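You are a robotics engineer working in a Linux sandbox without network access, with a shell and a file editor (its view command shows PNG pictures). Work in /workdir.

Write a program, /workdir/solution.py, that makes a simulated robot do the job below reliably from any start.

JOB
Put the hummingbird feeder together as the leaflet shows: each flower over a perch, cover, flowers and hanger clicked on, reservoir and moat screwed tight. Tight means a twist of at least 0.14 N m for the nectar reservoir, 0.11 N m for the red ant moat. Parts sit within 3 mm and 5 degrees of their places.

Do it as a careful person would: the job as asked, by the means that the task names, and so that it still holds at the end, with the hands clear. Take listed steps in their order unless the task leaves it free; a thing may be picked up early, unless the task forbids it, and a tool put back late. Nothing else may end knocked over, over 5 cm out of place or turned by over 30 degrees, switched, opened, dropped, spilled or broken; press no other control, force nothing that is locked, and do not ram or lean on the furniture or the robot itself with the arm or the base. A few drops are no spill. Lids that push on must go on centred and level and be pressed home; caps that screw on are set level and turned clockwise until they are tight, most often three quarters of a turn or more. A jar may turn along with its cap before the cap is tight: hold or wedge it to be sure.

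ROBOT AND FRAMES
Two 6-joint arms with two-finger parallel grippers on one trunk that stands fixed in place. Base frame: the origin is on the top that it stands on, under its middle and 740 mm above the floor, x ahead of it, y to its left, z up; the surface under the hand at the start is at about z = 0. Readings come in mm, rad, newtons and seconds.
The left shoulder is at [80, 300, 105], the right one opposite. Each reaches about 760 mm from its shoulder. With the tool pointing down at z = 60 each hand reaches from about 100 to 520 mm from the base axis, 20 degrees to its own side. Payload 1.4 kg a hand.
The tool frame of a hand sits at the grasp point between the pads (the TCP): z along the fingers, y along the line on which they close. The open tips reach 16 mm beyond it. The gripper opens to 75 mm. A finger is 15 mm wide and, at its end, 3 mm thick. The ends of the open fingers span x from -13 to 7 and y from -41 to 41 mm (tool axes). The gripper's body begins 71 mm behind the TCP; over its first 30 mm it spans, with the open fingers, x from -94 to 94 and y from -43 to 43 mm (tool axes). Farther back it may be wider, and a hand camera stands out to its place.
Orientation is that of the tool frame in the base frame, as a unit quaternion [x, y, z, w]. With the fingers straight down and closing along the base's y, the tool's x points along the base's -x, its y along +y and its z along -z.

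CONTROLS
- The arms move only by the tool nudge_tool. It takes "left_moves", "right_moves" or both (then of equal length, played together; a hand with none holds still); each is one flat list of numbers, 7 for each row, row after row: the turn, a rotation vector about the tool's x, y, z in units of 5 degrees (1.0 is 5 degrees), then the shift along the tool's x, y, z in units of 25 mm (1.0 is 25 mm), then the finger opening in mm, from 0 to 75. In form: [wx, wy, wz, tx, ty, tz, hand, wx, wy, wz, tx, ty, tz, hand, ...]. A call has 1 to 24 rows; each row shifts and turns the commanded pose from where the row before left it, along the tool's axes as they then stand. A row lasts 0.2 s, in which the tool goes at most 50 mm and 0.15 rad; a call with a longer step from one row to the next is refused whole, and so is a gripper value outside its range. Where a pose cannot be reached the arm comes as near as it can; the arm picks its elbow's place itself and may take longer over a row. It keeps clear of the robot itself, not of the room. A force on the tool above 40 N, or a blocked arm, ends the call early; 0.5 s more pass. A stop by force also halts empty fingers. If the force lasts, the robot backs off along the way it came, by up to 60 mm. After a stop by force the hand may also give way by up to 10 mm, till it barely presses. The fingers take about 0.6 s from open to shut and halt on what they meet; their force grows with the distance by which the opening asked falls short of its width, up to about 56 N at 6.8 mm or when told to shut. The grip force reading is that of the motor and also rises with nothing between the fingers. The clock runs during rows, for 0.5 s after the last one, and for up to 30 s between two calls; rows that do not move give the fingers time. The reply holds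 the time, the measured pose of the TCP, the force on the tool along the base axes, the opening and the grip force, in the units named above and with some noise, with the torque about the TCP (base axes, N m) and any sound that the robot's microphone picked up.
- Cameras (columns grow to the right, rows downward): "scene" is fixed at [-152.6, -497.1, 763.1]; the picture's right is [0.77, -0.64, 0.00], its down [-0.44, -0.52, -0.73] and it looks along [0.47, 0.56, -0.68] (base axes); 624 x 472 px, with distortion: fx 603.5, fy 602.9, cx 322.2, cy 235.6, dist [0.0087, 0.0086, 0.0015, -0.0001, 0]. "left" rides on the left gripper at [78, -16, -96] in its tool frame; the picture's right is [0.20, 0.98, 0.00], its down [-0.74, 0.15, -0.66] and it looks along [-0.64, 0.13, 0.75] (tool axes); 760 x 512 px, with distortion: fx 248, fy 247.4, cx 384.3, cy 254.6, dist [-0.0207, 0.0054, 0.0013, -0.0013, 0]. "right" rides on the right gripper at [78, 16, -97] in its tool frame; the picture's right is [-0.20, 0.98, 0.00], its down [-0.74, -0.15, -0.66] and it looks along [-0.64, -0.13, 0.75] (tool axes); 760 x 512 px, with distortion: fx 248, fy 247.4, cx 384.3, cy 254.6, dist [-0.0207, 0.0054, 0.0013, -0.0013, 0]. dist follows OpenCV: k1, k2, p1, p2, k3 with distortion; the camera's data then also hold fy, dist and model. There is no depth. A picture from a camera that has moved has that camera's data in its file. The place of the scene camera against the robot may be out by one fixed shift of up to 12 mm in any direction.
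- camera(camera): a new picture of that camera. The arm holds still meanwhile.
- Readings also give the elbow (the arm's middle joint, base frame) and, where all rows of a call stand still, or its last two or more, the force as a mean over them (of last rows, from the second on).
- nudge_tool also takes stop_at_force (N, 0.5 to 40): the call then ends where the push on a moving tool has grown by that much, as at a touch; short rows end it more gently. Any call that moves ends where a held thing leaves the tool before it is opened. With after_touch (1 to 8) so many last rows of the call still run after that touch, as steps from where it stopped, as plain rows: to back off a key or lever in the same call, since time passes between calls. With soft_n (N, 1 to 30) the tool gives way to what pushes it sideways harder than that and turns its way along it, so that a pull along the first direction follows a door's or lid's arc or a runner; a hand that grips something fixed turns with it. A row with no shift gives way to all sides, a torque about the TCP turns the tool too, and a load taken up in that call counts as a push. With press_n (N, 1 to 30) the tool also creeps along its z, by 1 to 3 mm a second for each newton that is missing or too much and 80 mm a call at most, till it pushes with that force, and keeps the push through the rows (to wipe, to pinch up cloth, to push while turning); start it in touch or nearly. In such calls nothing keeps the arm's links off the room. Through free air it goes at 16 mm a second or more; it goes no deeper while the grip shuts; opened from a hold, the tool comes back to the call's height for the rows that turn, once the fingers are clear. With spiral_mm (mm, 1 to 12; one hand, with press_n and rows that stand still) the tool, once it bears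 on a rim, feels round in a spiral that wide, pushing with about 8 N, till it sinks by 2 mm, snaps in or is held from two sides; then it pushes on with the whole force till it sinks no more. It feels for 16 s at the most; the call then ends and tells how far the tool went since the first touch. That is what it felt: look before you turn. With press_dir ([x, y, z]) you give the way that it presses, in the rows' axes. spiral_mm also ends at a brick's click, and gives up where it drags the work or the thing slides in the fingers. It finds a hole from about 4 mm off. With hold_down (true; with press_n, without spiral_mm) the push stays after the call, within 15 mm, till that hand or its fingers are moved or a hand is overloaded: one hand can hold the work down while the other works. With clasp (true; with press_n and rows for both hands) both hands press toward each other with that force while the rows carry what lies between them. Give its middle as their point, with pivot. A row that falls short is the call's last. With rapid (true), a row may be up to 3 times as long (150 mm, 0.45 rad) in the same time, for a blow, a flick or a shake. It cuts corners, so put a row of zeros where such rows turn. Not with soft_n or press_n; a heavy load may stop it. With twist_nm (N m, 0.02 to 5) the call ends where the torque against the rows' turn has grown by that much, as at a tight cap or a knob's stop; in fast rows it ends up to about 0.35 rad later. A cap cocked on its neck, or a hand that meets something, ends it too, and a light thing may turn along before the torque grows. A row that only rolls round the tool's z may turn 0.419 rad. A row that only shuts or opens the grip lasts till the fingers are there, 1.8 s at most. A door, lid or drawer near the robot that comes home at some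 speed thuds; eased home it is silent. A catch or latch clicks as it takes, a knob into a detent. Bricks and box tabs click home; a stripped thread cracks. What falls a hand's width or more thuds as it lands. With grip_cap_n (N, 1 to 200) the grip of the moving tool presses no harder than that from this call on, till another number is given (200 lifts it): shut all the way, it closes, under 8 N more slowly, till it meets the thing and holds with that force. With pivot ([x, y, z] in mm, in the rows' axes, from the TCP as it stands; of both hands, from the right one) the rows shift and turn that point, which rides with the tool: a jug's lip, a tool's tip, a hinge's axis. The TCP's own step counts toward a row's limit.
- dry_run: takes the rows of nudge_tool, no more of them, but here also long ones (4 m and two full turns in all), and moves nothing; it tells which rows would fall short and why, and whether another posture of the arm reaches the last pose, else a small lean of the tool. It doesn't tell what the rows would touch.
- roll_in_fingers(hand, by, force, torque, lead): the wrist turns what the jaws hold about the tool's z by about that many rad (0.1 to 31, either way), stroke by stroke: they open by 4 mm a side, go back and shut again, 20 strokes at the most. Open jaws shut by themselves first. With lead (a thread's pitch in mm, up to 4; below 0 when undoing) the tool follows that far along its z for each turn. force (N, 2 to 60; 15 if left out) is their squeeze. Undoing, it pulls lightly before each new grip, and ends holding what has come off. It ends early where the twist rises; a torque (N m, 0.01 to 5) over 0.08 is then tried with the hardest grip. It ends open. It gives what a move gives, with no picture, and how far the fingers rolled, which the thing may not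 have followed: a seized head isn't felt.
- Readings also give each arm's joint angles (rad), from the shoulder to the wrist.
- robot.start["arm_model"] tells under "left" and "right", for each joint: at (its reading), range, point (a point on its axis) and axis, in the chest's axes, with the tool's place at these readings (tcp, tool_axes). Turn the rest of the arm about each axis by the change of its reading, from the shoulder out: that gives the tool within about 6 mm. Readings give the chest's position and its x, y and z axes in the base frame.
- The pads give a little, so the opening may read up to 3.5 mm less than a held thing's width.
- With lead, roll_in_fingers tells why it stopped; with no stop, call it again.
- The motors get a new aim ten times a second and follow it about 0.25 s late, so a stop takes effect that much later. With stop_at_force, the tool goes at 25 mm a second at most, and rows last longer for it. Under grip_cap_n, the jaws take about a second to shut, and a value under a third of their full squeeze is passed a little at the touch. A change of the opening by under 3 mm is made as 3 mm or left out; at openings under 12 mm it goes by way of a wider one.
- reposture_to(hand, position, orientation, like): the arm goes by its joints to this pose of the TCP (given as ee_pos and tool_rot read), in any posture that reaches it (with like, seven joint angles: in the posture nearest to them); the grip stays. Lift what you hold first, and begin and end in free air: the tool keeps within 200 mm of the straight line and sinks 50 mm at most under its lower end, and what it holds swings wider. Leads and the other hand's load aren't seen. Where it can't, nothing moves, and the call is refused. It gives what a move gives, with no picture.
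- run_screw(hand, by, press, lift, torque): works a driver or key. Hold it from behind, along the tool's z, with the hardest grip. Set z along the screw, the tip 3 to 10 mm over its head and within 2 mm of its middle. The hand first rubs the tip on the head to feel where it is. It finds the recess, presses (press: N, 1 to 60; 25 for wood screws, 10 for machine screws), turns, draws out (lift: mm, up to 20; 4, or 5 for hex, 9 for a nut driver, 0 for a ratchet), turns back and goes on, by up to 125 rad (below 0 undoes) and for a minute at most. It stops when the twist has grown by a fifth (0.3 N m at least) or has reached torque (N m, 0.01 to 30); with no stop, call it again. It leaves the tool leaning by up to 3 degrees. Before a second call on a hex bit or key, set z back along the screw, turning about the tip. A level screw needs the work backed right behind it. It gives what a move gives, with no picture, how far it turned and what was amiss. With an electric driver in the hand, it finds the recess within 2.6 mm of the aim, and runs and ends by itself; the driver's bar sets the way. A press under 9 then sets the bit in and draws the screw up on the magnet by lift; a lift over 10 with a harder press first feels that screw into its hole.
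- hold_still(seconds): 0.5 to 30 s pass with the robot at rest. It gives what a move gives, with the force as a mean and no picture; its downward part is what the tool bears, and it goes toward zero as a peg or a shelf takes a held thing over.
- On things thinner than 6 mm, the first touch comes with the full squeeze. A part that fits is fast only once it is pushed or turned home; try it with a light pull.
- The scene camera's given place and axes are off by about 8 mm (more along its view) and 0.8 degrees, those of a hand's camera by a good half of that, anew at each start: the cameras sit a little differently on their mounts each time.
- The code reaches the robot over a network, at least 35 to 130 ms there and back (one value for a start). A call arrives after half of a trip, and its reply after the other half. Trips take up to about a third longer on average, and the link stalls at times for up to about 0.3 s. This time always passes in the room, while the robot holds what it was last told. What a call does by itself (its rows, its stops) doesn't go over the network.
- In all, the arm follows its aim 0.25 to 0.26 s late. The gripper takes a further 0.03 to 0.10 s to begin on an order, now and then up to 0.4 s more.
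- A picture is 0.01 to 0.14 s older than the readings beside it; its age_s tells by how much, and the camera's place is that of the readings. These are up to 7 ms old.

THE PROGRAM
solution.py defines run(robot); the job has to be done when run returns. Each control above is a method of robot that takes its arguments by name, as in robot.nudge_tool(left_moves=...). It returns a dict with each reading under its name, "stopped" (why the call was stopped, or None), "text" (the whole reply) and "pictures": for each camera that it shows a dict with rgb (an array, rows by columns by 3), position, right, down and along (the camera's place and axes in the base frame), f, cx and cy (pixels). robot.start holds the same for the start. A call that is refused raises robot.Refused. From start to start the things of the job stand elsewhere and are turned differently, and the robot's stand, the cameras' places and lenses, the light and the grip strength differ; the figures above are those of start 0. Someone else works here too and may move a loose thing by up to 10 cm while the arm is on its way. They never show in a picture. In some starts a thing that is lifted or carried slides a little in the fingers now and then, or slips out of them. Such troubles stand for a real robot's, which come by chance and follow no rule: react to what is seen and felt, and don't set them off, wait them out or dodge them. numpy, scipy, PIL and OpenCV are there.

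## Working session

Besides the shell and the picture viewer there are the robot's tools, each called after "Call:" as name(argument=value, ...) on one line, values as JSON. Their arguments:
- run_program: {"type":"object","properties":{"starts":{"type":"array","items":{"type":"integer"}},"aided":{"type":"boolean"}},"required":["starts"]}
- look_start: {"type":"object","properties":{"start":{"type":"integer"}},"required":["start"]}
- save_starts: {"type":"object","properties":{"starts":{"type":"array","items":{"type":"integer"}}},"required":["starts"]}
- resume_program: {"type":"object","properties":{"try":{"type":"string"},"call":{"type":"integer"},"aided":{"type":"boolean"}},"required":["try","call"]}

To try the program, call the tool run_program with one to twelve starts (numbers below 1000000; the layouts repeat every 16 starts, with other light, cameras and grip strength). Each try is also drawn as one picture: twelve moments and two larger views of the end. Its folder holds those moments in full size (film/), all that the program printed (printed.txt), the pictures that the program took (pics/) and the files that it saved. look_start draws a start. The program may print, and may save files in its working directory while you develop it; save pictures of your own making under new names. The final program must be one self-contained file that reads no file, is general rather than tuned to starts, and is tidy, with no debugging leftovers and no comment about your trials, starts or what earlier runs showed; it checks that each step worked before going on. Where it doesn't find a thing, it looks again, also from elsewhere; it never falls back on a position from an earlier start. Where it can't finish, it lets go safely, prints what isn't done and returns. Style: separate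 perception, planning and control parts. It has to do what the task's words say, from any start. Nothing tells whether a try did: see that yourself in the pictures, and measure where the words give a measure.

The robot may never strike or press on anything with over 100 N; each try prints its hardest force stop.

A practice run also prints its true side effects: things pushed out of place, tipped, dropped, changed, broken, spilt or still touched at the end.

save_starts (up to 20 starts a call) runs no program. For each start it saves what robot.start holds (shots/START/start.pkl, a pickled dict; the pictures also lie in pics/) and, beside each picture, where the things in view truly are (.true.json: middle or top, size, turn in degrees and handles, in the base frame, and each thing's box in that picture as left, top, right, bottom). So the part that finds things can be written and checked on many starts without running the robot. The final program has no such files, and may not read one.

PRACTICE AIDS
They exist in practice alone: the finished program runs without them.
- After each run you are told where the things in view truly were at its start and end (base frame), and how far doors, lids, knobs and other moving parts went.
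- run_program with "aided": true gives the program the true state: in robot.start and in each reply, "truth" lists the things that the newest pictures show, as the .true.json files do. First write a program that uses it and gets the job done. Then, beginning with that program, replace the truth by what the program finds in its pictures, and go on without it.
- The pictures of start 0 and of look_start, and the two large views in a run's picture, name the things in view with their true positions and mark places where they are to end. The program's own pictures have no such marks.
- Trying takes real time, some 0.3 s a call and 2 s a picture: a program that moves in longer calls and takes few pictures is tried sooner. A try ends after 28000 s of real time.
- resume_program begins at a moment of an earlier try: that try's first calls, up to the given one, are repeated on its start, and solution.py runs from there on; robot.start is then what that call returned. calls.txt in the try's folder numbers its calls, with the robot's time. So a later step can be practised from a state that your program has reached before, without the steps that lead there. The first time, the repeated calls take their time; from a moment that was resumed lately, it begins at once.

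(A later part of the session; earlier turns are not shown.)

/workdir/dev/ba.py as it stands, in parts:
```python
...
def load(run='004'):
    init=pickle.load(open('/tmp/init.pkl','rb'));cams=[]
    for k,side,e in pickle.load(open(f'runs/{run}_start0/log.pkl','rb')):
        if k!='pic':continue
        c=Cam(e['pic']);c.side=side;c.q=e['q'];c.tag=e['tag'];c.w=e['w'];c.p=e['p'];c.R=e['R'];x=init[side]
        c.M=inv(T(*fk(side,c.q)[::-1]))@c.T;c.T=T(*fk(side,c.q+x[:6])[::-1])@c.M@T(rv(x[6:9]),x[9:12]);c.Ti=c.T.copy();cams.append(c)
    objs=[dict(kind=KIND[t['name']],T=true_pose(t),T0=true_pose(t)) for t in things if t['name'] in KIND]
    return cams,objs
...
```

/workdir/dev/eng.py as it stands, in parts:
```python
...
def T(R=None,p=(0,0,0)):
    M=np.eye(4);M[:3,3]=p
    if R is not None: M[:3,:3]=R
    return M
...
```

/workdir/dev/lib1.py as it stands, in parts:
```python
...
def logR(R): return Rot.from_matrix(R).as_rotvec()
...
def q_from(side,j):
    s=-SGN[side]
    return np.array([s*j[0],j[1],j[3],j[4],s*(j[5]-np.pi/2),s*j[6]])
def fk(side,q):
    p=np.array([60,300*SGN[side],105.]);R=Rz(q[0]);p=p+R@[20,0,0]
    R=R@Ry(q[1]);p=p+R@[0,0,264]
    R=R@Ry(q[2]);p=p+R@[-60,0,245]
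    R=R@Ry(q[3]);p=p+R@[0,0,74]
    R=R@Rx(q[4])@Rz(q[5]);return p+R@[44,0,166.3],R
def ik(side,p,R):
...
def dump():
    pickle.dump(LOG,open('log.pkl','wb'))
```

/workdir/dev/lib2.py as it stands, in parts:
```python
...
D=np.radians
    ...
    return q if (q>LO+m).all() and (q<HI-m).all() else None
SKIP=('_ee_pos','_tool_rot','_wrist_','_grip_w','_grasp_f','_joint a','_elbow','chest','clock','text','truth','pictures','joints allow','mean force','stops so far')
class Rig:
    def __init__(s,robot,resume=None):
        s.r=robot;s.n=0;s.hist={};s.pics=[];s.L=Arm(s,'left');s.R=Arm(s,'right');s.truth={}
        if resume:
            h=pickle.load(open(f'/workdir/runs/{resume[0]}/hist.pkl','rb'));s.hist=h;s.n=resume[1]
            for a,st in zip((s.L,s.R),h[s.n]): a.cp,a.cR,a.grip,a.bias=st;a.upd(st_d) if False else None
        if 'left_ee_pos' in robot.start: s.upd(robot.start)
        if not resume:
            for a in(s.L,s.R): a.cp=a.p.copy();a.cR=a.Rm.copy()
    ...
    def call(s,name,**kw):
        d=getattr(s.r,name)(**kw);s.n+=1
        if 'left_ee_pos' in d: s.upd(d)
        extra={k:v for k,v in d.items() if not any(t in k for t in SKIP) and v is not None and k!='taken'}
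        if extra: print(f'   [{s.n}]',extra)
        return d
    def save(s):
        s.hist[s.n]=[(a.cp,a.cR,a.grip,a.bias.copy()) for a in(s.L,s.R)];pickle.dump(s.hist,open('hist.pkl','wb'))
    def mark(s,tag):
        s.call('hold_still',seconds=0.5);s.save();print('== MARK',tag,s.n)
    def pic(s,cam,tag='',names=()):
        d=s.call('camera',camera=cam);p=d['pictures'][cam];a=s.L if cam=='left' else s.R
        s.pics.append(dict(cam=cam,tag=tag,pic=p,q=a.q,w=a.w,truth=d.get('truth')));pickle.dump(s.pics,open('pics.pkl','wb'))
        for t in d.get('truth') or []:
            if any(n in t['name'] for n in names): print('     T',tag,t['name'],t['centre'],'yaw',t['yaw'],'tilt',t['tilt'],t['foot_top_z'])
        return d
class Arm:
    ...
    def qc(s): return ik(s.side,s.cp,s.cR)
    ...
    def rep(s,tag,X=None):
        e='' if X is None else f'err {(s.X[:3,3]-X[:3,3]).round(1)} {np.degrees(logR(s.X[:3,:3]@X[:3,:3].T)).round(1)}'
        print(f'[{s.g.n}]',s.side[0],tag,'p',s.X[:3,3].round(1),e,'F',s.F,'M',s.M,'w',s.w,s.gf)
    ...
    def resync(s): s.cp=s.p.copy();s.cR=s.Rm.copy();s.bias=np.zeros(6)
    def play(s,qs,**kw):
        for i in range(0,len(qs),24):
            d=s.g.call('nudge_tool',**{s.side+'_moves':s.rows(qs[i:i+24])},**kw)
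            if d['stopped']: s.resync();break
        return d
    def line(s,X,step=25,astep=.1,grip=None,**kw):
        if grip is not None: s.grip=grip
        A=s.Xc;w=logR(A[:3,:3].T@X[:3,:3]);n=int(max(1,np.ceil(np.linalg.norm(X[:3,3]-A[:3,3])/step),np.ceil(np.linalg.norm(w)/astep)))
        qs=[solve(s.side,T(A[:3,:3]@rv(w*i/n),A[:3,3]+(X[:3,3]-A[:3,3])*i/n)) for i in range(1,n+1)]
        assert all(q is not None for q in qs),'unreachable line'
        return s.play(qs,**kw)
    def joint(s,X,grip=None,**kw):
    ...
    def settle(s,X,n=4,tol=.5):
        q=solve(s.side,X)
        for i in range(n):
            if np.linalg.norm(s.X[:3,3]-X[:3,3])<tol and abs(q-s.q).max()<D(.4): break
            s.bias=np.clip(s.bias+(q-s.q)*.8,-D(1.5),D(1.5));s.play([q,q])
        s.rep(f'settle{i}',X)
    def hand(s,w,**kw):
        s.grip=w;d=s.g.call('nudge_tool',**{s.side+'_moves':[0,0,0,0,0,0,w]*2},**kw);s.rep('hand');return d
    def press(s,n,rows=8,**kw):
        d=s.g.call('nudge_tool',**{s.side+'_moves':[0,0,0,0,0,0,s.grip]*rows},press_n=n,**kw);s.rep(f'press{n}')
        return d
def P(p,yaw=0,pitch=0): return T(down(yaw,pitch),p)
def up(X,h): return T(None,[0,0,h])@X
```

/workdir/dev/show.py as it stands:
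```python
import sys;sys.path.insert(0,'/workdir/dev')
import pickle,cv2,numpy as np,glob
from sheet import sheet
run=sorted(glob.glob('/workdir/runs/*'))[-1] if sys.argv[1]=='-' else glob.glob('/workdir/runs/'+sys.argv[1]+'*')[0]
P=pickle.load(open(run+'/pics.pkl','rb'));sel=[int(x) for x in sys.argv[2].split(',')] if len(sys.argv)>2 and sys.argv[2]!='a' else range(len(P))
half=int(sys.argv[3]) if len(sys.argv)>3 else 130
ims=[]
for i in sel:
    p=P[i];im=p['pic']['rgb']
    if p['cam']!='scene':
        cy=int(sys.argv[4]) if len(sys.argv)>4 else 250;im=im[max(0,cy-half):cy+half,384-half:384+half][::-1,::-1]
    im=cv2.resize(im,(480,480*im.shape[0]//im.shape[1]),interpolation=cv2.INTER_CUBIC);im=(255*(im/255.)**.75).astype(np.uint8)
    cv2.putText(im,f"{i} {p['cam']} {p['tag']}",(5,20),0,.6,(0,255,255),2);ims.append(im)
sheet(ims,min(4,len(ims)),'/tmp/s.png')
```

```bash
cd /workdir; export OMP_NUM_THREADS=1; cat > /tmp/k.py <<'EOF'
import sys;sys.path.insert(0,'/workdir/dev')
from lib2 import *
L=pickle.load(open('runs/006_start0/log.pkl','rb'))
for k,side,e in L[2:36]+L[-14:]:
    d=e['d'];q=q_from(side,d[side+'_joint angles']);qc=ik(side,e['cp'],e['cR']);p,R=fk(side,q)
    print(np.degrees(qc).round(2),np.degrees(q-qc).round(2),(q*1000).round(),(np.array(d[side+'_ee_pos'])-p).round(2))
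print(e['d'])
p=pickle.load(open('runs/009_start0/pics.pkl','rb'))[0]['pic'];print({k:v for k,v in p.items() if k!='rgb'})
EOF
python3 /tmp/k.py
```

```text
[-24.5    2.81 116.72  60.12   0.3   -4.3 ] [ 0.09 -0.23 -0.13  0.27 -0.57 -0.4 ] [-426.   45. 2035. 1054.   -5.  -82.] [0.17 0.15 0.15]
[-24.4    2.66 116.92  59.72   0.6   -4.  ] [ 0.1  -0.14 -0.1   0.56 -0.42 -0.59] [-424.   44. 2039. 1052.    3.  -80.] [ 0.23 -0.04  0.1 ]
[-24.3    2.51 117.12  59.32   0.9   -3.7 ] [ 0.12  0.07 -0.3   0.9  -0.49 -0.32] [-422.   45. 2039. 1051.    7.  -70.] [ 0.38 -0.29  0.24]
[-24.2    2.36 117.32  58.92   1.2   -3.4 ] [ 0.07  0.05 -0.21  0.78 -0.5  -0.5 ] [-421.   42. 2044. 1042.   12.  -68.] [-0.3  -0.01  0.06]
[-24.1    2.21 117.52  58.52   1.5   -3.1 ] [-0.08  0.2  -0.41  0.9  -0.51 -0.4 ] [-422.   42. 2044. 1037.   17.  -61.] [ 0.13 -0.04  0.04]
[-24.     2.06 117.72  58.12   1.8   -2.8 ] [-0.13  0.12 -0.44  0.9  -0.59 -0.59] [-421.   38. 2047. 1030.   21.  -59.] [-0.29  0.26 -0.06]
[-23.9    1.91 117.92  57.72   2.1   -2.5 ] [ 0.    0.21 -0.24  0.78 -0.6  -0.71] [-417.   37. 2054. 1021.   26.  -56.] [ 0.16 -0.13  0.07]
[-23.8    1.76 118.12  57.32   2.4   -2.2 ] [-0.1   0.25 -0.21  0.61 -0.61 -0.61] [-417.   35. 2058. 1011.   31.  -49.] [ 0.03 -0.35  0.3 ]
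[-23.9    1.91 117.92  57.72   2.1   -2.5 ] [ 0.    0.1  -0.01  0.21 -0.31 -0.31] [-417.   35. 2058. 1011.   31.  -49.] [ 0.13 -0.45  0.3 ]
[-24.     2.06 117.72  58.12   1.8   -2.8 ] [ 0.1  -0.05  0.19 -0.19 -0.13 -0.01] [-417.   35. 2058. 1011.   29.  -49.] [-0.01 -0.45  0.31]
[-24.1    2.21 117.52  58.52   1.5   -3.1 ] [-0.03 -0.2   0.28 -0.53  0.17  0.29] [-421.   35. 2056. 1012.   29.  -49.] [-0.34  0.06 -0.04]
[-24.2    2.36 117.32  58.92   1.2   -3.4 ] [-0.1  -0.07  0.19 -0.42  0.3   0.42] [-424.   40. 2051. 1021.   26.  -52.] [ 0.09 -0.09  0.1 ]
[-24.3    2.51 117.12  59.32   0.9   -3.7 ] [ 0.12 -0.33  0.27 -0.59  0.49  0.6 ] [-422.   38. 2049. 1025.   24.  -54.] [ 0.01  0.06 -0.18]
[-24.4    2.66 116.92  59.72   0.6   -4.  ] [-0.13 -0.14  0.3  -0.65  0.5   0.61] [-428.   44. 2046. 1031.   19.  -59.] [0.38 0.16 0.4 ]
[-24.5    2.81 116.72  60.12   0.3   -4.3 ] [ 0.09 -0.23  0.27 -0.53  0.51  0.57] [-426.   45. 2042. 1040.   14.  -65.] [-0.28  0.22 -0.13]
[-24.6    2.96 116.52  60.52  -0.    -4.6 ] [ 0.19 -0.26  0.47 -0.53  0.58  0.81] [-426.   47. 2042. 1047.   10.  -66.] [-0.03  0.02 -0.07]
[-24.7    3.11 116.32  60.92  -0.3   -4.9 ] [ 0.17  0.1   0.16 -0.3   0.71  0.71] [-428.   56. 2033. 1058.    7.  -73.] [0.62 0.16 0.08]
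[-24.8    3.26 116.12  61.32  -0.6   -5.2 ] [ 0.1  -0.16  0.36 -0.81  0.38  0.67] [-431.   54. 2033. 1056.   -4.  -79.] [-0.27 -0.19 -0.32]
[-24.9    3.41 115.92  61.72  -0.9   -5.5 ] [-0.03 -0.31  0.56 -0.7   0.51  0.68] [-435.   54. 2033. 1065.   -7.  -84.] [ 0.16  0.1  -0.12]
[-25.     3.56 115.72  62.12  -1.2   -5.8 ] [ 0.07 -0.18  0.36 -0.52  0.52  0.58] [-435.   59. 2026. 1075.  -12.  -91.] [-0.27  0.04 -0.29]
[-25.1    3.71 115.52  62.52  -1.5   -6.1 ] [-0.   -0.33  0.5  -0.64  0.82  0.71] [-438.   59. 2025. 1080.  -12.  -94.] [ 0.08 -0.09 -0.03]
[-25.2    3.86 115.32  62.92  -1.8   -6.4 ] [-0.13 -0.25  0.47 -0.64  0.38  0.32] [-442.   63. 2021. 1087.  -25. -106.] [-0.11 -0.49  0.11]
[-25.3    4.01 115.12  63.32  -2.1   -6.7 ] [-0.09 -0.11  0.27 -0.52  0.51  0.39] [-443.   68. 2014. 1096.  -28. -110.] [ 0.03 -0.06 -0.14]
[-25.4    4.16 114.92  63.72  -2.4   -7.  ] [ 0.01 -0.26  0.47 -0.81  0.81  0.69] [-443.   68. 2014. 1098.  -28. -110.] [-0.04  0.14 -0.05]
[-25.3    4.01 115.12  63.32  -2.1   -6.7 ] [-0.09  0.12 -0.02 -0.23  0.51  0.28] [-443.   72. 2009. 1101.  -28. -112.] [ 0.21 -0.11  0.48]
[-25.2    3.86 115.32  62.92  -1.8   -6.4 ] [-0.3   0.15 -0.1  -0.01  0.21  0.09] [-445.   70. 2011. 1098.  -28. -110.] [0.11 0.11 0.2 ]
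[-25.1    3.71 115.52  62.52  -1.5   -6.1 ] [-0.    0.3  -0.13  0.16  0.02 -0.21] [-438.   70. 2014. 1094.  -26. -110.] [0.03 0.17 0.18]
[-25.     3.56 115.72  62.12  -1.2   -5.8 ] [-0.1   0.45 -0.33  0.51 -0.28 -0.51] [-438.   70. 2014. 1093.  -26. -110.] [ 0.11  0.18 -0.07]
[-24.9    3.41 115.92  61.72  -0.9   -5.5 ] [-0.2   0.32 -0.24  0.39 -0.52 -0.69] [-438.   65. 2019. 1084.  -25. -108.] [-0.1 -0.   0.2]
[-24.8    3.26 116.12  61.32  -0.6   -5.2 ] [-0.19  0.24 -0.04  0.39 -0.48 -0.82] [-436.   61. 2026. 1077.  -19. -105.] [ 0.26 -0.07  0.35]
[-24.7    3.11 116.32  60.92  -0.3   -4.9 ] [-0.11  0.22 -0.13  0.5  -0.49 -0.49] [-433.   58. 2028. 1072.  -14.  -94.] [0.31 0.31 0.04]
[-24.6    2.96 116.52  60.52  -0.    -4.6 ] [-0.21  0.14  0.07  0.27 -0.62 -0.62] [-433.   54. 2035. 1061.  -11.  -91.] [-0.23  0.21  0.17]
[-25.14  -7.07 122.89  54.22  -0.89  -5.07] [-0.07  0.25 -0.16  1.18  0.27 -0.15] [-440. -119. 2142.  967.  -11.  -91.] [ 0.25 -0.1   0.24]
[-24.6    2.96 116.52  60.52  -0.    -4.6 ] [ 0.3   0.14 -0.04 -1.04 -0.5  -0.1 ] [-424.   54. 2033. 1038.   -9.  -82.] [-0.01 -0.01 -0.05]
[-24.6    2.96 116.52  60.52  -0.    -4.6 ] [ 0.07 -0.15  0.07  0.16  0.01  0.07] [-428.   49. 2035. 1059.    0.  -79.] [-0.18 -0.07 -0.03]
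[-24.6    5.18 121.35  53.47  -0.    -4.6 ] [ 0.59 -0.48 -0.05  1.53  0.01  0.18] [-419.   82. 2117.  960.    0.  -77.] [-0.03 -0.1   0.03]
[-24.6    5.45 121.79  52.76  -0.    -4.6 ] [ 0.3  -0.24  0.13  0.47  0.01  0.07] [-424.   91. 2128.  929.    0.  -79.] [0.6  0.07 0.1 ]
[-24.6    5.73 122.23  52.04  -0.    -4.6 ] [ 0.3  -0.11 -0.3   0.67  0.01  0.07] [-424.   98. 2128.  920.    0.  -79.] [0.03 0.03 0.18]
[-24.6    6.01 122.66  51.33  -0.    -4.6 ] [ 0.19 -0.4  -0.05  0.7   0.01  0.07] [-426.   98. 2140.  908.    0.  -79.] [0.25 0.34 0.04]
[-24.6    6.31 123.08  50.61  -0.    -4.6 ] [ 0.07 -0.52  0.05  0.78  0.01  0.07] [-428.  101. 2149.  897.    0.  -79.] [0.71 0.16 0.22]
[-24.6    6.61 123.5   49.89  -0.    -4.6 ] [ 0.19 -0.42 -0.08  0.81  0.01  0.07] [-426.  108. 2154.  885.    0.  -79.] [ 0.62 -0.24  0.15]
[-24.6    6.92 123.91  49.17  -0.    -4.6 ] [ 0.07 -0.5  -0.43  1.13  0.01  0.07] [-428.  112. 2155.  878.    0.  -79.] [-0.37  0.29 -0.21]
[-24.6    7.24 124.31  48.45  -0.    -4.6 ] [ 0.19 -0.77 -0.61  1.74  0.01  0.07] [-426.  113. 2159.  876.    0.  -79.] [-0.04  0.35  0.11]
[-24.6    7.57 124.7   47.73  -0.    -4.6 ] [ 0.3  -1.09 -0.6   2.35  0.01  0.07] [-424.  113. 2166.  874.    0.  -79.] [ 0.08 -0.09  0.16]
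[-24.6    7.91 125.09  47.    -0.    -4.6 ] [ 0.07 -1.03 -0.99  3.01  0.01  0.07] [-428.  120. 2166.  873.    0.  -79.] [-0.07  0.47 -0.04]
[-24.6    8.25 125.47  46.28  -0.    -4.6 ] [ 0.07 -1.26 -1.25  3.74  0.01  0.07] [-428.  122. 2168.  873.    0.  -79.] [ 0.25  0.3  -0.07]
[-24.6    8.61 125.84  45.55  -0.    -4.6 ] [ 0.07 -2.3  -2.02  4.52  0.01  0.07] [-428.  110. 2161.  874.    0.  -79.] [0.01 0.08 0.13]
[-24.6    5.92 122.52  51.57  -0.    -4.6 ] [ 0.19  0.56  0.67 -0.57  0.01  0.07] [-426.  113. 2150.  890.    0.  -79.] [-0.16  0.17 -0.16]
{'stopped': None, 'clock': 81.8, 'left_ee_pos': [400.2, 296.4, 130.9], 'left_tool_rot': [-0.004, 1.0, -0.004, 0.005], 'left_wrist_force': [0.4, 0.1, 0.4], 'left_wrist_torque': [-0.02, 0.01, -0.01], 'left_grip_width': 75.0, 'left_grasp_force': 0.1, 'left_joint angles': [0.005, 0.433, 0.0, 1.271, 1.428, 1.562, 0.012], 'left_elbow': [191.0, 298.9, 344.8], 'right_ee_pos': [267.9, -398.1, 17.2], 'right_tool_rot': [0.174, 0.985, 0.002, -0.006], 'right_wrist_force': [-1.3, 0.1, -0.4], 'right_wrist_torque': [-0.03, 0.0, 0.0], 'right_grip_width': 3.9, 'right_grasp_force': 0.0, 'right_joint angles': [-0.426, 0.113, 0.0, 2.15, 0.89, 1.571, -0.079], 'right_elbow': [105.9, -321.2, 366.9], "right joints allow a turn about the tool's z of": [2.269, -2.094], 'chest position': [-0.1, -0.0, 105.0], 'chest axes': [[1.0, 0.0, 0.0], [0.0, 1.0, 0.0], [0.0, 0.0, 1.0]], 'stops so far': '1, the hardest at 47 N', 'pictures': {}}
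{'position': array([192.2,  79.2, 124.3]), 'right': array([0.6128, 0.7899, 0.0237]), 'down': array([ 0.6148, -0.4954,  0.6136]), 'along': array([ 0.4964, -0.3614, -0.7893]), 'f': 248.0, 'cx': 384.3, 'cy': 254.6, 'fy': 247.4, 'dist': array([-0.0207,  0.0054,  0.0013, -0.0013,  0.    ]), 'model': 'radial', 'age_s': 0.09}
```

```bash
cd /workdir; python3 - <<'EOF'
import re
s=open('dev/lib2.py').read()
s=s.replace("        if extra: print(f'   [{s.n}]',extra)\n","        if extra: print(f'   [{s.n}]',extra)\n        if 'left_ee_pos' in d: s.log.append((name,{k:v for k,v in kw.items() if 'moves' not in k},[(a.qc,a.q,a.F,a.M,d.get(a.side+'_mean force')) for a in(s.L,s.R)]));pickle.dump(s.log,open('calls.pkl','wb'))\n")
s=s.replace("s.r=robot;s.n=0;","s.r=robot;s.n=0;s.log=[];")
open('dev/lib2.py','w').write(s)
EOF
cat > solution.py <<'EOF'
import sys;sys.path.insert(0,'/workdir/dev')
from lib2 import *
def run(robot):
    g=Rig(robot,('009_start0',53));L,R=g.L,g.R
    bx,by,byaw=247,74,-63
    Y=P([bx,by,31+20],-20+(byaw+87)-90+0,0)
    L.line(up(Y,5),step=3);L.rep('near',up(Y,5));g.pic('left','near',['cover','basin'])
    d=L.press(25,spiral_mm=5);print(d['text'][-700:]);g.pic('left','in',['cover','basin']);g.mark('in')
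    L.resync();X=L.X
    L.line(up(X,12));g.pic('left','pull',['cover','basin']);L.line(up(X,0))
    L.hand(60);g.pic('left','rel',['cover','basin']);L.line(up(Y,60));g.pic('left','clear',['cover','basin']);g.pic('scene')
    g.mark('cover')
EOF
```

```text
(no output)
```

Call:
resume_program(try="009_start0", call=53, aided=true)

```text
start 0: the program ran to its end; ended at 80 s after 14 calls; force stops 0; side effects: none; picture: runs/010_start0/film.png
truly, at the start (base frame, mm): feeder basin middle [250.0, 21.0, 13.0], turned -64.0 degrees; white baffle ring middle [422.0, 457.0, 9.0], turned -120.0 degrees; green perch middle [169.0, 316.0, 10.0], turned 160.0 degrees; green perch middle [328.0, 389.0, 10.0], turned 97.0 degrees; green perch middle [349.0, -336.0, 10.0], turned 141.0 degrees; green perch middle [431.0, 35.0, 10.0], turned -166.0 degrees; feeder cover middle [364.0, 266.0, 15.0], turned -87.0 degrees; yellow flower port middle [219.0, 187.0, 11.0], turned -86.0 degrees; yellow flower port middle [216.0, -201.0, 11.0], turned -122.0 degrees; yellow flower port middle [419.0, 105.0, 11.0], turned -137.0 degrees; yellow flower port middle [360.0, -244.0, 11.0], turned -26.0 degrees; nectar reservoir middle [155.0, -69.0, 29.0], turned -58.0 degrees; red ant moat middle [445.0, -286.0, 20.0], turned -120.0 degrees; hanger middle [447.0, -42.0, 8.0], turned 2.0 degrees; drying block middle [410.0, -150.0, 13.0], turned -90.0 degrees; leaflet middle [614.0, 20.0, 133.0], turned -90.0 degrees
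truly, at the end (base frame, mm): feeder basin middle [246.0, 76.0, 13.0], turned -63.0 degrees; white baffle ring middle [246.0, 77.0, 13.0], turned 169.0 degrees; green perch middle [169.0, 316.0, 10.0], turned 160.0 degrees; green perch middle [328.0, 389.0, 10.0], turned 97.0 degrees; green perch middle [349.0, -336.0, 10.0], turned 141.0 degrees; green perch middle [431.0, 35.0, 10.0], turned -166.0 degrees; feeder cover middle [246.0, 76.0, 34.0], turned -151.0 degrees; yellow flower port middle [219.0, 187.0, 11.0], turned -86.0 degrees; yellow flower port middle [216.0, -201.0, 11.0], turned -122.0 degrees; yellow flower port middle [419.0, 105.0, 11.0], turned -137.0 degrees; yellow flower port middle [360.0, -244.0, 11.0], turned -26.0 degrees; nectar reservoir middle [155.0, -68.0, 29.0], turned -54.0 degrees; red ant moat middle [445.0, -286.0, 20.0], turned -120.0 degrees; hanger middle [447.0, -42.0, 8.0], turned 2.0 degrees; drying block middle [410.0, -150.0, 13.0], turned -90.0 degrees; leaflet middle [614.0, 20.0, 133.0], turned -90.0 degrees
[54] l near p [245.3  75.9  58.5] err [-1.7  1.9  2.5] [ 0.3  0.2 -0.3] F [ 0.   0.3 -0.1] M [ 0.04  0.01 -0.02] w 36.4 55.4
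     T near feeder basin [247.0, 74.0, 13.0] yaw -63.0 tilt 0 [0.0, 26.0]
     T near feeder cover [245.0, 79.0, 43.0] yaw -153.0 tilt 1 [28.0, 59.0]
   [56] {'stopped': 'stopped in row 8 (left hand): it sank and bears again, or is held from two sides; the commanded pose is now the measured one', 'the left tool went since the first touch': [2.2, -3.9, -6.2], 'heard': 'snap', 'stopped in row 8 (left hand)': 'it sank and bears again, or is held from two sides; the commanded pose is now the measured one'}
[56] l press25 p [248.   73.   48.6]  F [-2.9  0.5  4. ] M [-0.16 -0.2  -0.03] w 36.1 54.1
_ee_pos: [298.2, -376.5, 128.4]
right_tool_rot: [0.19, 0.979, -0.025, 0.072]
right_wrist_force: [0.1, 0.5, -0.2]
right_mean force: [0.15, -0.1, 0.14]
right_wrist_torque: [-0.01, 0.0, -0.02]
right_grip_width: 75.0
right_grasp_force: 0.1
right_joint angles: [-0.304, -0.054, 0.0, 1.85, 1.197, 1.604, 0.077]
right_elbow: [65.2, -302.1, 369.0]
left joints allow a turn about the tool's z of: [1.571, -2.618]
the left tool went since the first touch: [2.2, -3.9, -6.2]
chest position: [-0.1, -0.0, 105.0]
chest axes: [[1.0, 0.0, 0.0], [0.0, 1.0, 0.0], [0.0, 0.0, 1.0]]
heard: snap
stopped in row 8 (left hand): it sank and bears again, or is held from two sides; the commanded pose is now the measured one
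     T in feeder basin [247.0, 75.0, 13.0] yaw -63.0 tilt 0 [0.0, 26.0]
     T in feeder cover [247.0, 75.0, 34.0] yaw -151.0 tilt 0 [19.0, 48.0]
== MARK in 58
     T pull feeder basin [248.0, 73.0, 18.0] yaw -63.0 tilt 0 [5.0, 31.0]
     T pull feeder cover [248.0, 73.0, 39.0] yaw -151.0 tilt 0 [24.0, 53.0]
[62] l hand p [246.9  73.9  49. ]  F [ 1.1 -0.4  1.1] M [ 0.04  0.   -0.03] w 60.2 0.2
     T rel feeder basin [246.0, 76.0, 13.0] yaw -63.0 tilt 0 [0.0, 26.0]
     T rel feeder cover [246.0, 76.0, 34.0] yaw -151.0 tilt 0 [19.0, 48.0]
     T clear feeder basin [246.0, 76.0, 13.0] yaw -63.0 tilt 0 [0.0, 26.0]
     T clear feeder cover [246.0, 76.0, 34.0] yaw -151.0 tilt 0 [19.0, 48.0]
== MARK cover 67
```

```bash
cd /workdir; head -8 $(ls -d runs/* | tail -1)/printed.txt
```

```text
[54] l near p [245.3  75.9  58.5] err [-1.7  1.9  2.5] [ 0.3  0.2 -0.3] F [ 0.   0.3 -0.1] M [ 0.04  0.01 -0.02] w 36.4 55.4
     T near feeder basin [247.0, 74.0, 13.0] yaw -63.0 tilt 0 [0.0, 26.0]
     T near feeder cover [245.0, 79.0, 43.0] yaw -153.0 tilt 1 [28.0, 59.0]
   [56] {'stopped': 'stopped in row 8 (left hand): it sank and bears again, or is held from two sides; the commanded pose is now the measured one', 'the left tool went since the first touch': [2.2, -3.9, -6.2], 'heard': 'snap', 'stopped in row 8 (left hand)': 'it sank and bears again, or is held from two sides; the commanded pose is now the measured one'}
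[56] l press25 p [248.   73.   48.6]  F [-2.9  0.5  4. ] M [-0.16 -0.2  -0.03] w 36.1 54.1
_ee_pos: [298.2, -376.5, 128.4]
right_tool_rot: [0.19, 0.979, -0.025, 0.072]
right_wrist_force: [0.1, 0.5, -0.2]
```

```bash
cd /workdir; cat > solution.py <<'EOF'
import sys;sys.path.insert(0,'/workdir/dev')
from lib2 import *
def pol(r,a): return np.array([r*np.cos(D(a)),r*np.sin(D(a)),0])
def run(robot):
    g=Rig(robot,('010_start0',67));L,R=g.L,g.R
    B=np.array([246,76,0.]);byaw=-63
    X=P(np.array([328,389,20])-pol(13.7,97),97,0)
    L.joint(up(X,70),grip=36);L.line(up(X,20));L.settle(up(X,20),2);L.line(X);L.settle(X,3);L.hand(0,grip_cap_n=40);g.pic('left','shut')
    L.line(up(X,70));g.pic('left','up')
    Y=P(B+pol(84,-18)+[0,0,24.3],-18,0)
    L.joint(up(Y,60));L.line(up(Y,22));L.settle(up(Y,22));g.pic('left','over',['perch','basin']);g.mark('over')
    L.press(12,spiral_mm=4);g.pic('left','in',['perch','basin']);L.resync()
    L.hand(30);g.pic('left','rel');L.line(up(Y,60));g.pic('left','clear',['perch','basin']);g.mark('perch')
    X=P([219,187,27],-20,0)
    L.joint(up(X,70),grip=50);L.line(up(X,20));L.settle(up(X,20),2);L.line(X);L.settle(X,3);L.hand(0,grip_cap_n=40);g.pic('left','shut',['flower'])
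    L.line(up(X,70));g.pic('left','up')
    Y=P(B+pol(48.5,-16)+[0,0,27+30],-16,0)
    L.joint(up(Y,60));L.line(up(Y,16));L.settle(up(Y,16));g.pic('left','over',['flower','basin']);g.mark('over')
    L.press(20,spiral_mm=4);g.pic('left','in',['flower','basin']);L.resync()
    L.hand(45);g.pic('left','rel');L.line(up(Y,50));g.pic('left','clear',['flower','basin']);g.mark('flower')
EOF
python3 - <<'EOF'
s=open('/workdir/dev/lib2.py').read()
s=s.replace("if any(n in t['name'] for n in names): print","if any(n in t['name'] for n in names) and np.linalg.norm(np.array(t['centre'][:2])-a.X[:2,3])<(130 if t['name'] not in('green perch','yellow flower port') else 40): print")
s=s.replace("'stops so far')","'stops so far','stopped in row')")
open('/workdir/dev/lib2.py','w').write(s)
EOF
```

```text
(no output)
```

Call:
resume_program(try="010_start0", call=67, aided=true)

```text
start 0: the program ran to its end; ended at 153 s after 52 calls; force stops 0; side effects: none; picture: runs/011_start0/film.png
truly, at the start (base frame, mm): feeder basin middle [250.0, 21.0, 13.0], turned -64.0 degrees; white baffle ring middle [422.0, 457.0, 9.0], turned -120.0 degrees; green perch middle [169.0, 316.0, 10.0], turned 160.0 degrees; green perch middle [328.0, 389.0, 10.0], turned 97.0 degrees; green perch middle [349.0, -336.0, 10.0], turned 141.0 degrees; green perch middle [431.0, 35.0, 10.0], turned -166.0 degrees; feeder cover middle [364.0, 266.0, 15.0], turned -87.0 degrees; yellow flower port middle [219.0, 187.0, 11.0], turned -86.0 degrees; yellow flower port middle [216.0, -201.0, 11.0], turned -122.0 degrees; yellow flower port middle [419.0, 105.0, 11.0], turned -137.0 degrees; yellow flower port middle [360.0, -244.0, 11.0], turned -26.0 degrees; nectar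 reservoir middle [155.0, -69.0, 29.0], turned -58.0 degrees; red ant moat middle [445.0, -286.0, 20.0], turned -120.0 degrees; hanger middle [447.0, -42.0, 8.0], turned 2.0 degrees; drying block middle [410.0, -150.0, 13.0], turned -90.0 degrees; leaflet middle [614.0, 20.0, 133.0], turned -90.0 degrees
truly, at the end (base frame, mm): feeder basin middle [246.0, 76.0, 13.0], turned -63.0 degrees; white baffle ring middle [245.0, 77.0, 13.0], turned 169.0 degrees; green perch middle [169.0, 316.0, 10.0], turned 160.0 degrees; green perch middle [365.0, 37.0, 6.0], turned 165.0 degrees; green perch middle [349.0, -336.0, 10.0], turned 141.0 degrees; green perch middle [431.0, 35.0, 10.0], turned -166.0 degrees; feeder cover middle [246.0, 76.0, 34.0], turned -151.0 degrees; yellow flower port middle [293.0, 63.0, 41.0], turned -81.0 degrees; yellow flower port middle [419.0, 105.0, 11.0], turned -137.0 degrees; yellow flower port middle [360.0, -244.0, 11.0], turned -26.0 degrees; nectar reservoir middle [155.0, -68.0, 29.0], turned -54.0 degrees; red ant moat middle [445.0, -286.0, 20.0], turned -120.0 degrees; hanger middle [447.0, -42.0, 8.0], turned 2.0 degrees; drying block middle [410.0, -150.0, 13.0], turned -90.0 degrees; leaflet middle [614.0, 20.0, 133.0], turned -90.0 degrees
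ttle2 p [331.2 375.9  20.4] err [1.5 0.5 0.4] [ 0.1 -0.2 -0. ] F [ 0.7 -0.1 -0.3] M [-0.01 -0.07  0.  ] w 36.1 0.0
[77] l hand p [330.5 377.2  20.6]  F [-1.6 -0.6 -0.7] M [0.04 0.   0.03] w 14.3 33.8
[86] l settle3 p [319.4  54.   49.1] err [-6.5  3.9  2.8] [0.6 1.5 0. ] F [ 2.6 -1.4 22. ] M [ 0.    0.02 -0.02] w 14.3 33.5
     T over feeder basin [246.0, 76.0, 13.0] yaw -63.0 tilt 0 [0.0, 26.0]
     T over green perch [331.0, 51.0, 39.0] yaw -18.0 tilt 2 [29.0, 49.0]
== MARK over 88
   [89] {'the left tool went since the first touch': [0.3, -0.3, 0.1]}
[89] l press12 p [317.9  52.5  50.7]  F [ 3.  -1.1  9.1] M [ 0.04  0.   -0.04] w 14.3 33.5
     T in feeder basin [246.0, 76.0, 13.0] yaw -63.0 tilt 0 [0.0, 26.0]
     T in green perch [332.0, 51.0, 39.0] yaw -18.0 tilt 2 [28.0, 50.0]
[91] l hand p [322.2  48.6  48.4]  F [0.6 0.8 0.5] M [ 0.02 -0.02 -0.02] w 30.5 0.0
     T clear feeder basin [246.0, 76.0, 13.0] yaw -63.0 tilt 0 [0.0, 26.0]
     T clear green perch [365.0, 37.0, 6.0] yaw 165.0 tilt 154 [-12.0, 24.0]
== MARK perch 95
[99] l settle1 p [222.4 184.9  44.2] err [ 3.4 -2.1 -2.8] [-0.6 -0.6 -0.1] F [-0.9 -0.4 -1.1] M [ 0.01 -0.06  0.  ] w 50.4 0.0
[100] l settle0 p [218.9 187.   26.6] err [-0.1 -0.  -0.4] [-0.2  0.2 -0.1] F [ 0.7 -0.4  0.5] M [0.03 0.04 0.  ] w 50.4 0.2
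[101] l hand p [220.7 185.5  25.4]  F [ 0.5 -0.4 -0.1] M [0.01 0.03 0.02] w 26.3 38.0
     T shut yellow flower port [219.0, 188.0, 11.0] yaw -86.0 tilt 0 [0.0, 22.0]
[110] l settle3 p [294.3  60.1  71.6] err [ 1.7 -2.5 -1.4] [-0.5 -0.4  0.2] F [-1.7  0.9 -0.6] M [-0.01  0.04  0.01] w 26.3 38.0
     T over feeder basin [246.0, 76.0, 13.0] yaw -63.0 tilt 0 [0.0, 26.0]
     T over yellow flower port [294.0, 60.0, 57.0] yaw -81.0 tilt 0 [46.0, 68.0]
== MARK over 112
   [113] {'stopped': 'stopped in row 8 (left hand): it sank and bears again, or is held from two sides; the commanded pose is now the measured one', 'the left tool went since the first touch': [0.0, 0.3, -6.1], 'heard': 'snap'}
[113] l press20 p [293.4  61.9  55.5]  F [ 0.6 -0.8  5.7] M [ 0.01  0.04 -0.03] w 26.3 38.3
     T in feeder basin [246.0, 76.0, 13.0] yaw -63.0 tilt 0 [0.0, 26.0]
     T in yellow flower port [293.0, 63.0, 41.0] yaw -81.0 tilt 1 [30.0, 52.0]
[115] l hand p [292.3  62.4  54.7]  F [0.8 0.6 0.8] M [ 0.02  0.01 -0.02] w 45.4 0.1
     T clear feeder basin [246.0, 76.0, 13.0] yaw -63.0 tilt 0 [0.0, 26.0]
     T clear yellow flower port [293.0, 63.0, 41.0] yaw -81.0 tilt 0 [30.0, 52.0]
== MARK flower 119
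```

```bash
cd /workdir; head -12 $(ls -d runs/* | tail -1)/printed.txt; python3 dev/show.py - a 110 250
```

```text
[72] l settle1 p [330.8 375.2  38.5] err [ 1.1 -0.2 -1.5] [ 0.2 -0.3 -0.3] F [2.3 1.1 0.5] M [-0.01 -0.02 -0.02] w 36.1 0.1
[76] l settle2 p [331.2 375.9  20.4] err [1.5 0.5 0.4] [ 0.1 -0.2 -0. ] F [ 0.7 -0.1 -0.3] M [-0.01 -0.07  0.  ] w 36.1 0.0
[77] l hand p [330.5 377.2  20.6]  F [-1.6 -0.6 -0.7] M [0.04 0.   0.03] w 14.3 33.8
[86] l settle3 p [319.4  54.   49.1] err [-6.5  3.9  2.8] [0.6 1.5 0. ] F [ 2.6 -1.4 22. ] M [ 0.    0.02 -0.02] w 14.3 33.5
     T over feeder basin [246.0, 76.0, 13.0] yaw -63.0 tilt 0 [0.0, 26.0]
     T over green perch [331.0, 51.0, 39.0] yaw -18.0 tilt 2 [29.0, 49.0]
== MARK over 88
   [89] {'the left tool went since the first touch': [0.3, -0.3, 0.1]}
[89] l press12 p [317.9  52.5  50.7]  F [ 3.  -1.1  9.1] M [ 0.04  0.   -0.04] w 14.3 33.5
     T in feeder basin [246.0, 76.0, 13.0] yaw -63.0 tilt 0 [0.0, 26.0]
     T in green perch [332.0, 51.0, 39.0] yaw -18.0 tilt 2 [28.0, 50.0]
[91] l hand p [322.2  48.6  48.4]  F [0.6 0.8 0.5] M [ 0.02 -0.02 -0.02] w 30.5 0.0
```

View /tmp/s.png

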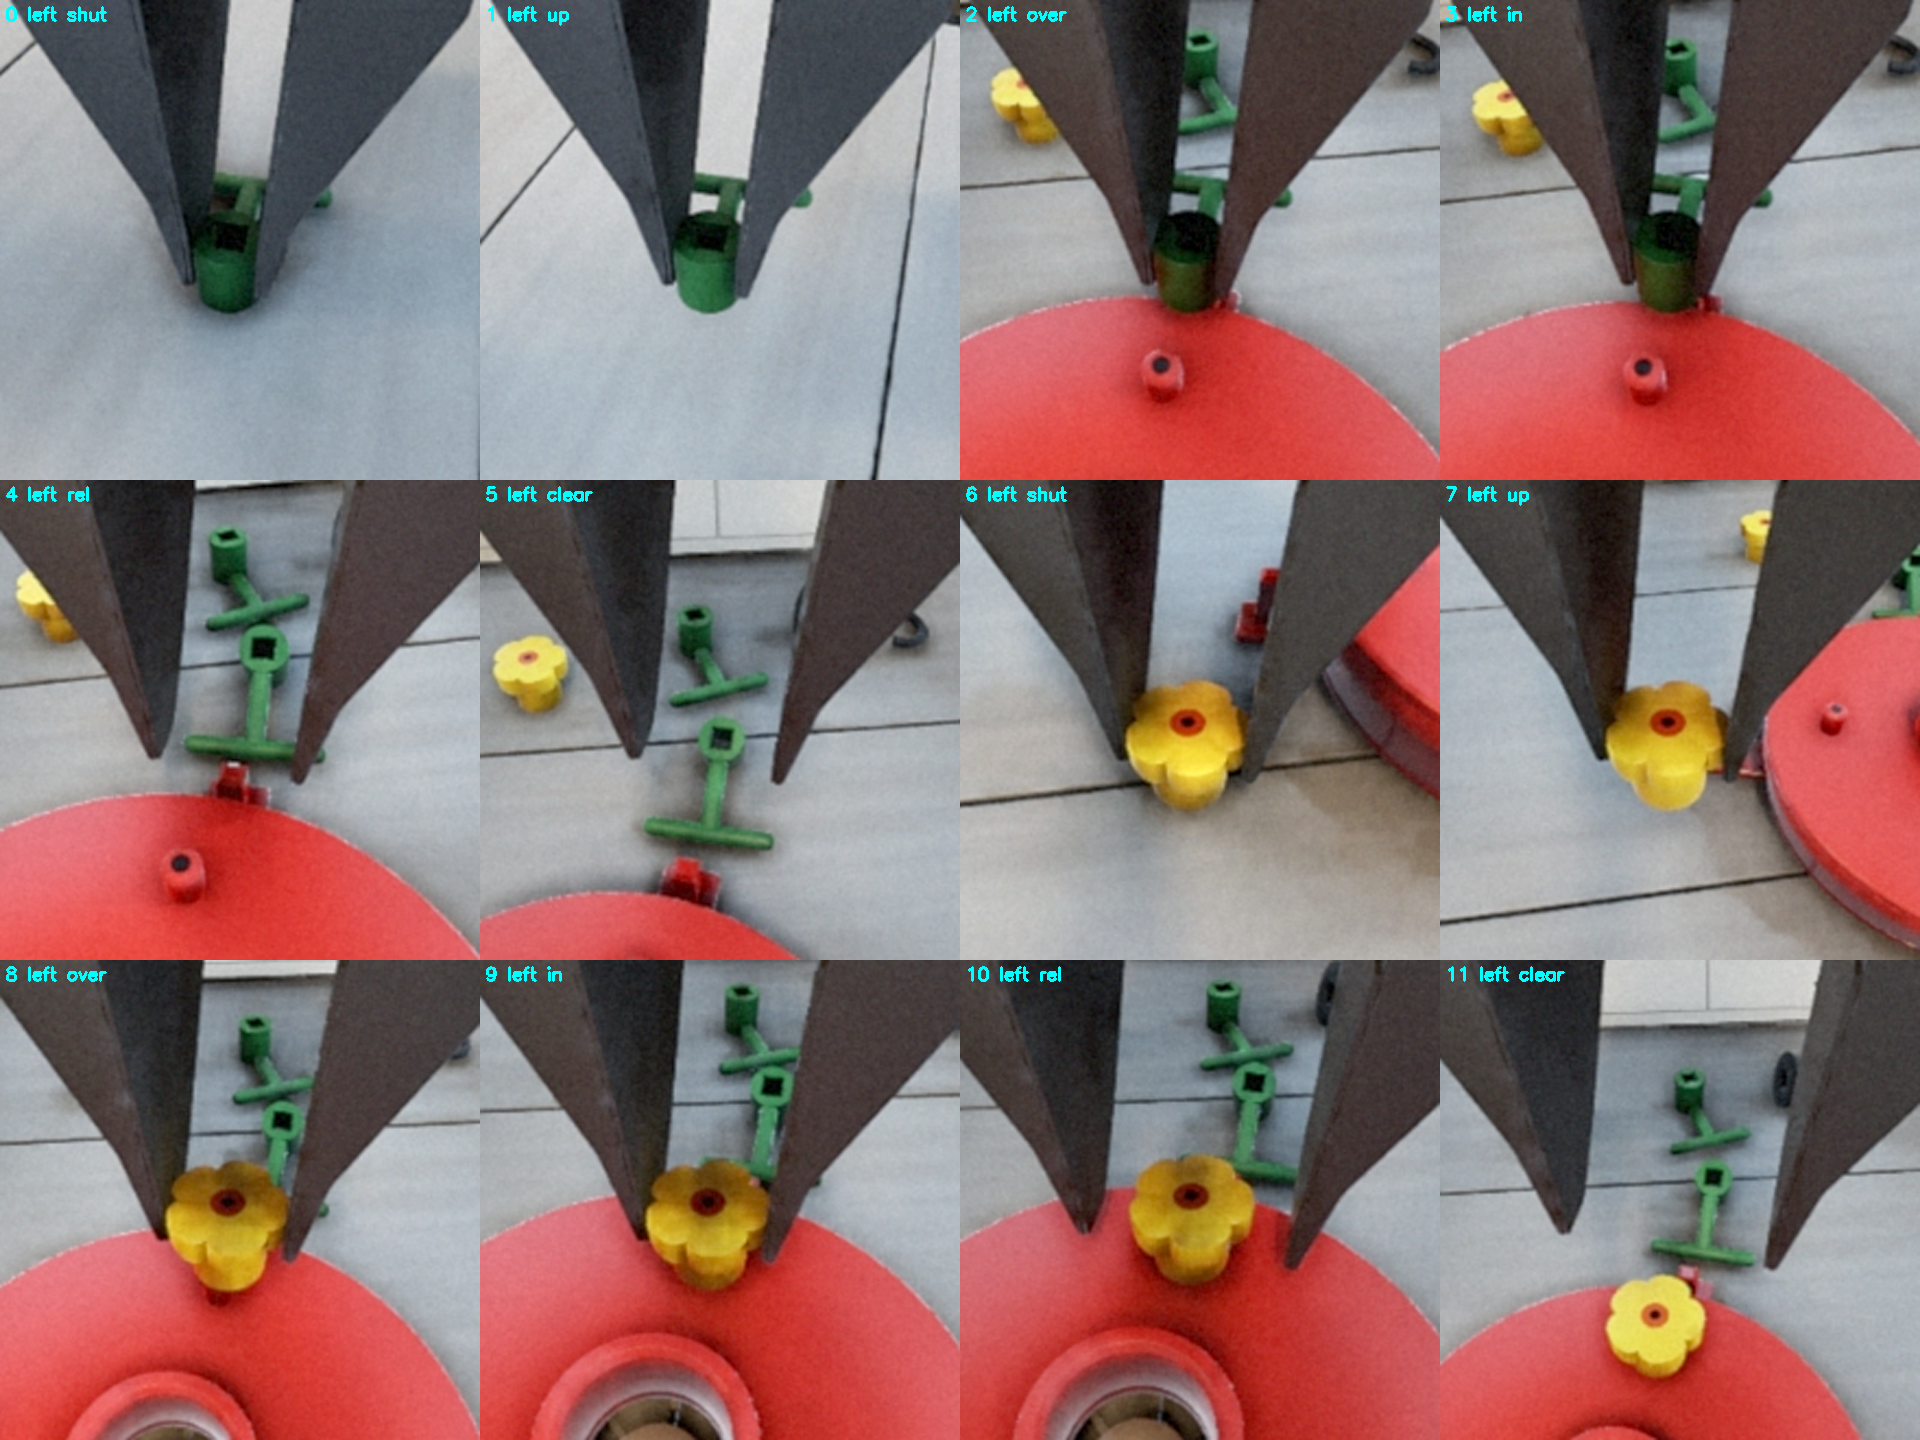

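```bash
cd /workdir; cat > solution.py <<'EOF'
import sys;sys.path.insert(0,'/workdir/dev')
from lib2 import *
def run(robot):
    g=Rig(robot);L,R=g.L,g.R;out=[]
    rng=np.random.default_rng(0)
    for A,y in((R,-330),(L,330)):
        A.joint(P([330,y,130],0,20));q0=A.qc.copy()
        for i in range(36):
            qa=A.qc.copy();n=rng.choice([1,2,4]);sc=rng.choice([.1,.3,1])
            while True:
                dq=rng.uniform(-1,1,6)*D([5,4,5,6,6,6])*n*sc;q1=qa+dq
                qs=[qa+dq*k/n for k in range(n+1)];Ps=[fk(A.side,q) for q in qs]
                if abs(q1-q0).max()<D(20) and (q1<HI-.05).all() and Ps[-1][0][2]>100 and Ps[-1][0][0]<400 and all(np.linalg.norm(a[0]-b[0])<48 and np.linalg.norm(logR(a[1].T@b[1]))<0.145 for a,b in zip(Ps,Ps[1:])): break
            A.play(qs[1:]);e=[A.q-q1];F=[np.r_[A.F,A.M]]
            A.play([q1]);e.append(A.q-q1);F.append(np.r_[A.F,A.M])
            g.call('hold_still',seconds=.5);e.append(A.q-q1);F.append(np.r_[A.F,A.M])
            out.append((A.side,q1,dq,n,np.array(e),np.array(F)))
    pickle.dump(out,open('dyn.pkl','wb'))
EOF
```

```text
(no output)
```

Call:
run_program(starts=[0], aided=true)

```text
start 0: the program ran to its end; ended at 221 s after 218 calls; force stops 0; side effects: none; picture: runs/012_start0/film.png
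truly, at the start (base frame, mm): feeder basin middle [250.0, 21.0, 13.0], turned -64.0 degrees; white baffle ring middle [422.0, 457.0, 9.0], turned -120.0 degrees; green perch middle [169.0, 316.0, 10.0], turned 160.0 degrees; green perch middle [328.0, 389.0, 10.0], turned 97.0 degrees; green perch middle [349.0, -336.0, 10.0], turned 141.0 degrees; green perch middle [431.0, 35.0, 10.0], turned -166.0 degrees; feeder cover middle [364.0, 266.0, 15.0], turned -87.0 degrees; yellow flower port middle [219.0, 187.0, 11.0], turned -86.0 degrees; yellow flower port middle [216.0, -201.0, 11.0], turned -122.0 degrees; yellow flower port middle [419.0, 105.0, 11.0], turned -137.0 degrees; yellow flower port middle [360.0, -244.0, 11.0], turned -26.0 degrees; nectar reservoir middle [155.0, -69.0, 29.0], turned -58.0 degrees; red ant moat middle [445.0, -286.0, 20.0], turned -120.0 degrees; hanger middle [447.0, -42.0, 8.0], turned 2.0 degrees; drying block middle [410.0, -150.0, 13.0], turned -90.0 degrees; leaflet middle [614.0, 20.0, 133.0], turned -90.0 degrees
truly, at the end (base frame, mm): feeder basin middle [250.0, 21.0, 13.0], turned -64.0 degrees; white baffle ring middle [422.0, 457.0, 9.0], turned -120.0 degrees; green perch middle [169.0, 316.0, 10.0], turned 160.0 degrees; green perch middle [328.0, 389.0, 10.0], turned 97.0 degrees; green perch middle [349.0, -336.0, 10.0], turned 141.0 degrees; green perch middle [431.0, 35.0, 10.0], turned -166.0 degrees; feeder cover middle [364.0, 266.0, 15.0], turned -87.0 degrees; yellow flower port middle [219.0, 187.0, 11.0], turned -86.0 degrees; yellow flower port middle [216.0, -201.0, 11.0], turned -122.0 degrees; yellow flower port middle [419.0, 105.0, 11.0], turned -137.0 degrees; yellow flower port middle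 [360.0, -244.0, 11.0], turned -26.0 degrees; red ant moat middle [445.0, -286.0, 20.0], turned -120.0 degrees; hanger middle [447.0, -42.0, 8.0], turned 2.0 degrees; drying block middle [410.0, -150.0, 13.0], turned -90.0 degrees; leaflet middle [614.0, 20.0, 133.0], turned -90.0 degrees
```

```bash
cd /workdir; export OMP_NUM_THREADS=1; cat > /tmp/k.py <<'EOF'
import sys;sys.path.insert(0,'/workdir/dev')
from lib2 import *
O=pickle.load(open(sorted(glob.glob('runs/*/dyn.pkl'))[-1],'rb'))
im=np.full((600,1800,3),255,np.uint8)
for r,side in enumerate(('right','left')):
  S=[o for o in O if o[0]==side]
  for j in range(6):
    v=np.degrees([o[2][j]/o[3]/.2 for o in S]);dq=np.degrees([o[2][j] for o in S]);e=np.degrees([o[4][:,j] for o in S]);k=abs(dq)>1.3
    A=np.c_[np.sign(v),v,np.ones(len(v))][k]
    print(side,j,*[f'{np.linalg.lstsq(A,-e[k,i],rcond=None)[0].round(3)} sd {(A@np.linalg.lstsq(A,-e[k,i],rcond=None)[0]+e[k,i]).std():.2f} |' for i in range(3)],'d10 %.2f d21 %.2f'%((e[:,1]-e[:,0]).std(),(e[:,2]-e[:,1]).std()))
    cv2.line(im,(300*j,150+300*r),(300*j+300,150+300*r),(0,0,0));cv2.line(im,(300*j+150,300*r),(300*j+150,300*r+300),(0,0,0))
    for vv,ee in zip(v,e):
        for i,c in enumerate([(0,0,255),(0,160,0),(255,0,0)]): cv2.circle(im,(int(300*j+150+vv*4.5),int(150+300*r+ee[i]*60)),3-i,c,-1)
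cv2.imwrite('/tmp/s.png',im)
EOF
python3 /tmp/k.py
```

```text
right 0 [ 0.136 -0.007 -0.294] sd 0.22 | [ 0.007 -0.002 -0.271] sd 0.19 | [ 0.007 -0.002 -0.271] sd 0.19 | d10 0.09 d21 0.03
right 1 [0.165 0.003 0.023] sd 0.18 | [ 0.18  -0.004  0.052] sd 0.19 | [ 0.168 -0.004  0.047] sd 0.18 | d10 0.07 d21 0.02
right 2 [ 0.223  0.005 -0.149] sd 0.33 | [ 0.248 -0.006 -0.158] sd 0.30 | [ 0.26  -0.008 -0.156] sd 0.31 | d10 0.11 d21 0.03
right 3 [0.328 0.045 0.119] sd 0.26 | [0.391 0.005 0.08 ] sd 0.18 | [0.391 0.003 0.09 ] sd 0.18 | d10 0.39 d21 0.03
right 4 [0.486 0.035 0.007] sd 0.16 | [0.447 0.007 0.017] sd 0.16 | [0.447 0.007 0.017] sd 0.16 | d10 0.30 d21 0.00
right 5 [ 0.565  0.029 -0.266] sd 0.28 | [ 0.494 -0.    -0.23 ] sd 0.27 | [ 0.489 -0.001 -0.23 ] sd 0.27 | d10 0.36 d21 0.03
left 0 [0.001 0.014 0.073] sd 0.22 | [-0.018  0.011  0.092] sd 0.19 | [-0.018  0.011  0.092] sd 0.19 | d10 0.09 d21 0.00
left 1 [ 0.198 -0.008  0.14 ] sd 0.23 | [ 0.144 -0.008  0.14 ] sd 0.19 | [ 0.127 -0.008  0.154] sd 0.20 | d10 0.09 d21 0.03
left 2 [ 0.487 -0.017 -0.194] sd 0.26 | [ 0.474 -0.021 -0.181] sd 0.25 | [ 0.474 -0.021 -0.181] sd 0.25 | d10 0.08 d21 0.02
left 3 [0.467 0.044 0.053] sd 0.18 | [ 0.556  0.008 -0.007] sd 0.15 | [ 0.556  0.008 -0.007] sd 0.15 | d10 0.32 d21 0.00
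left 4 [0.67  0.024 0.002] sd 0.17 | [ 0.66  -0.002 -0.006] sd 0.14 | [ 0.648 -0.002  0.004] sd 0.14 | d10 0.26 d21 0.03
left 5 [0.427 0.033 0.112] sd 0.21 | [0.346 0.009 0.146] sd 0.21 | [0.346 0.009 0.146] sd 0.21 | d10 0.23 d21 0.00
```

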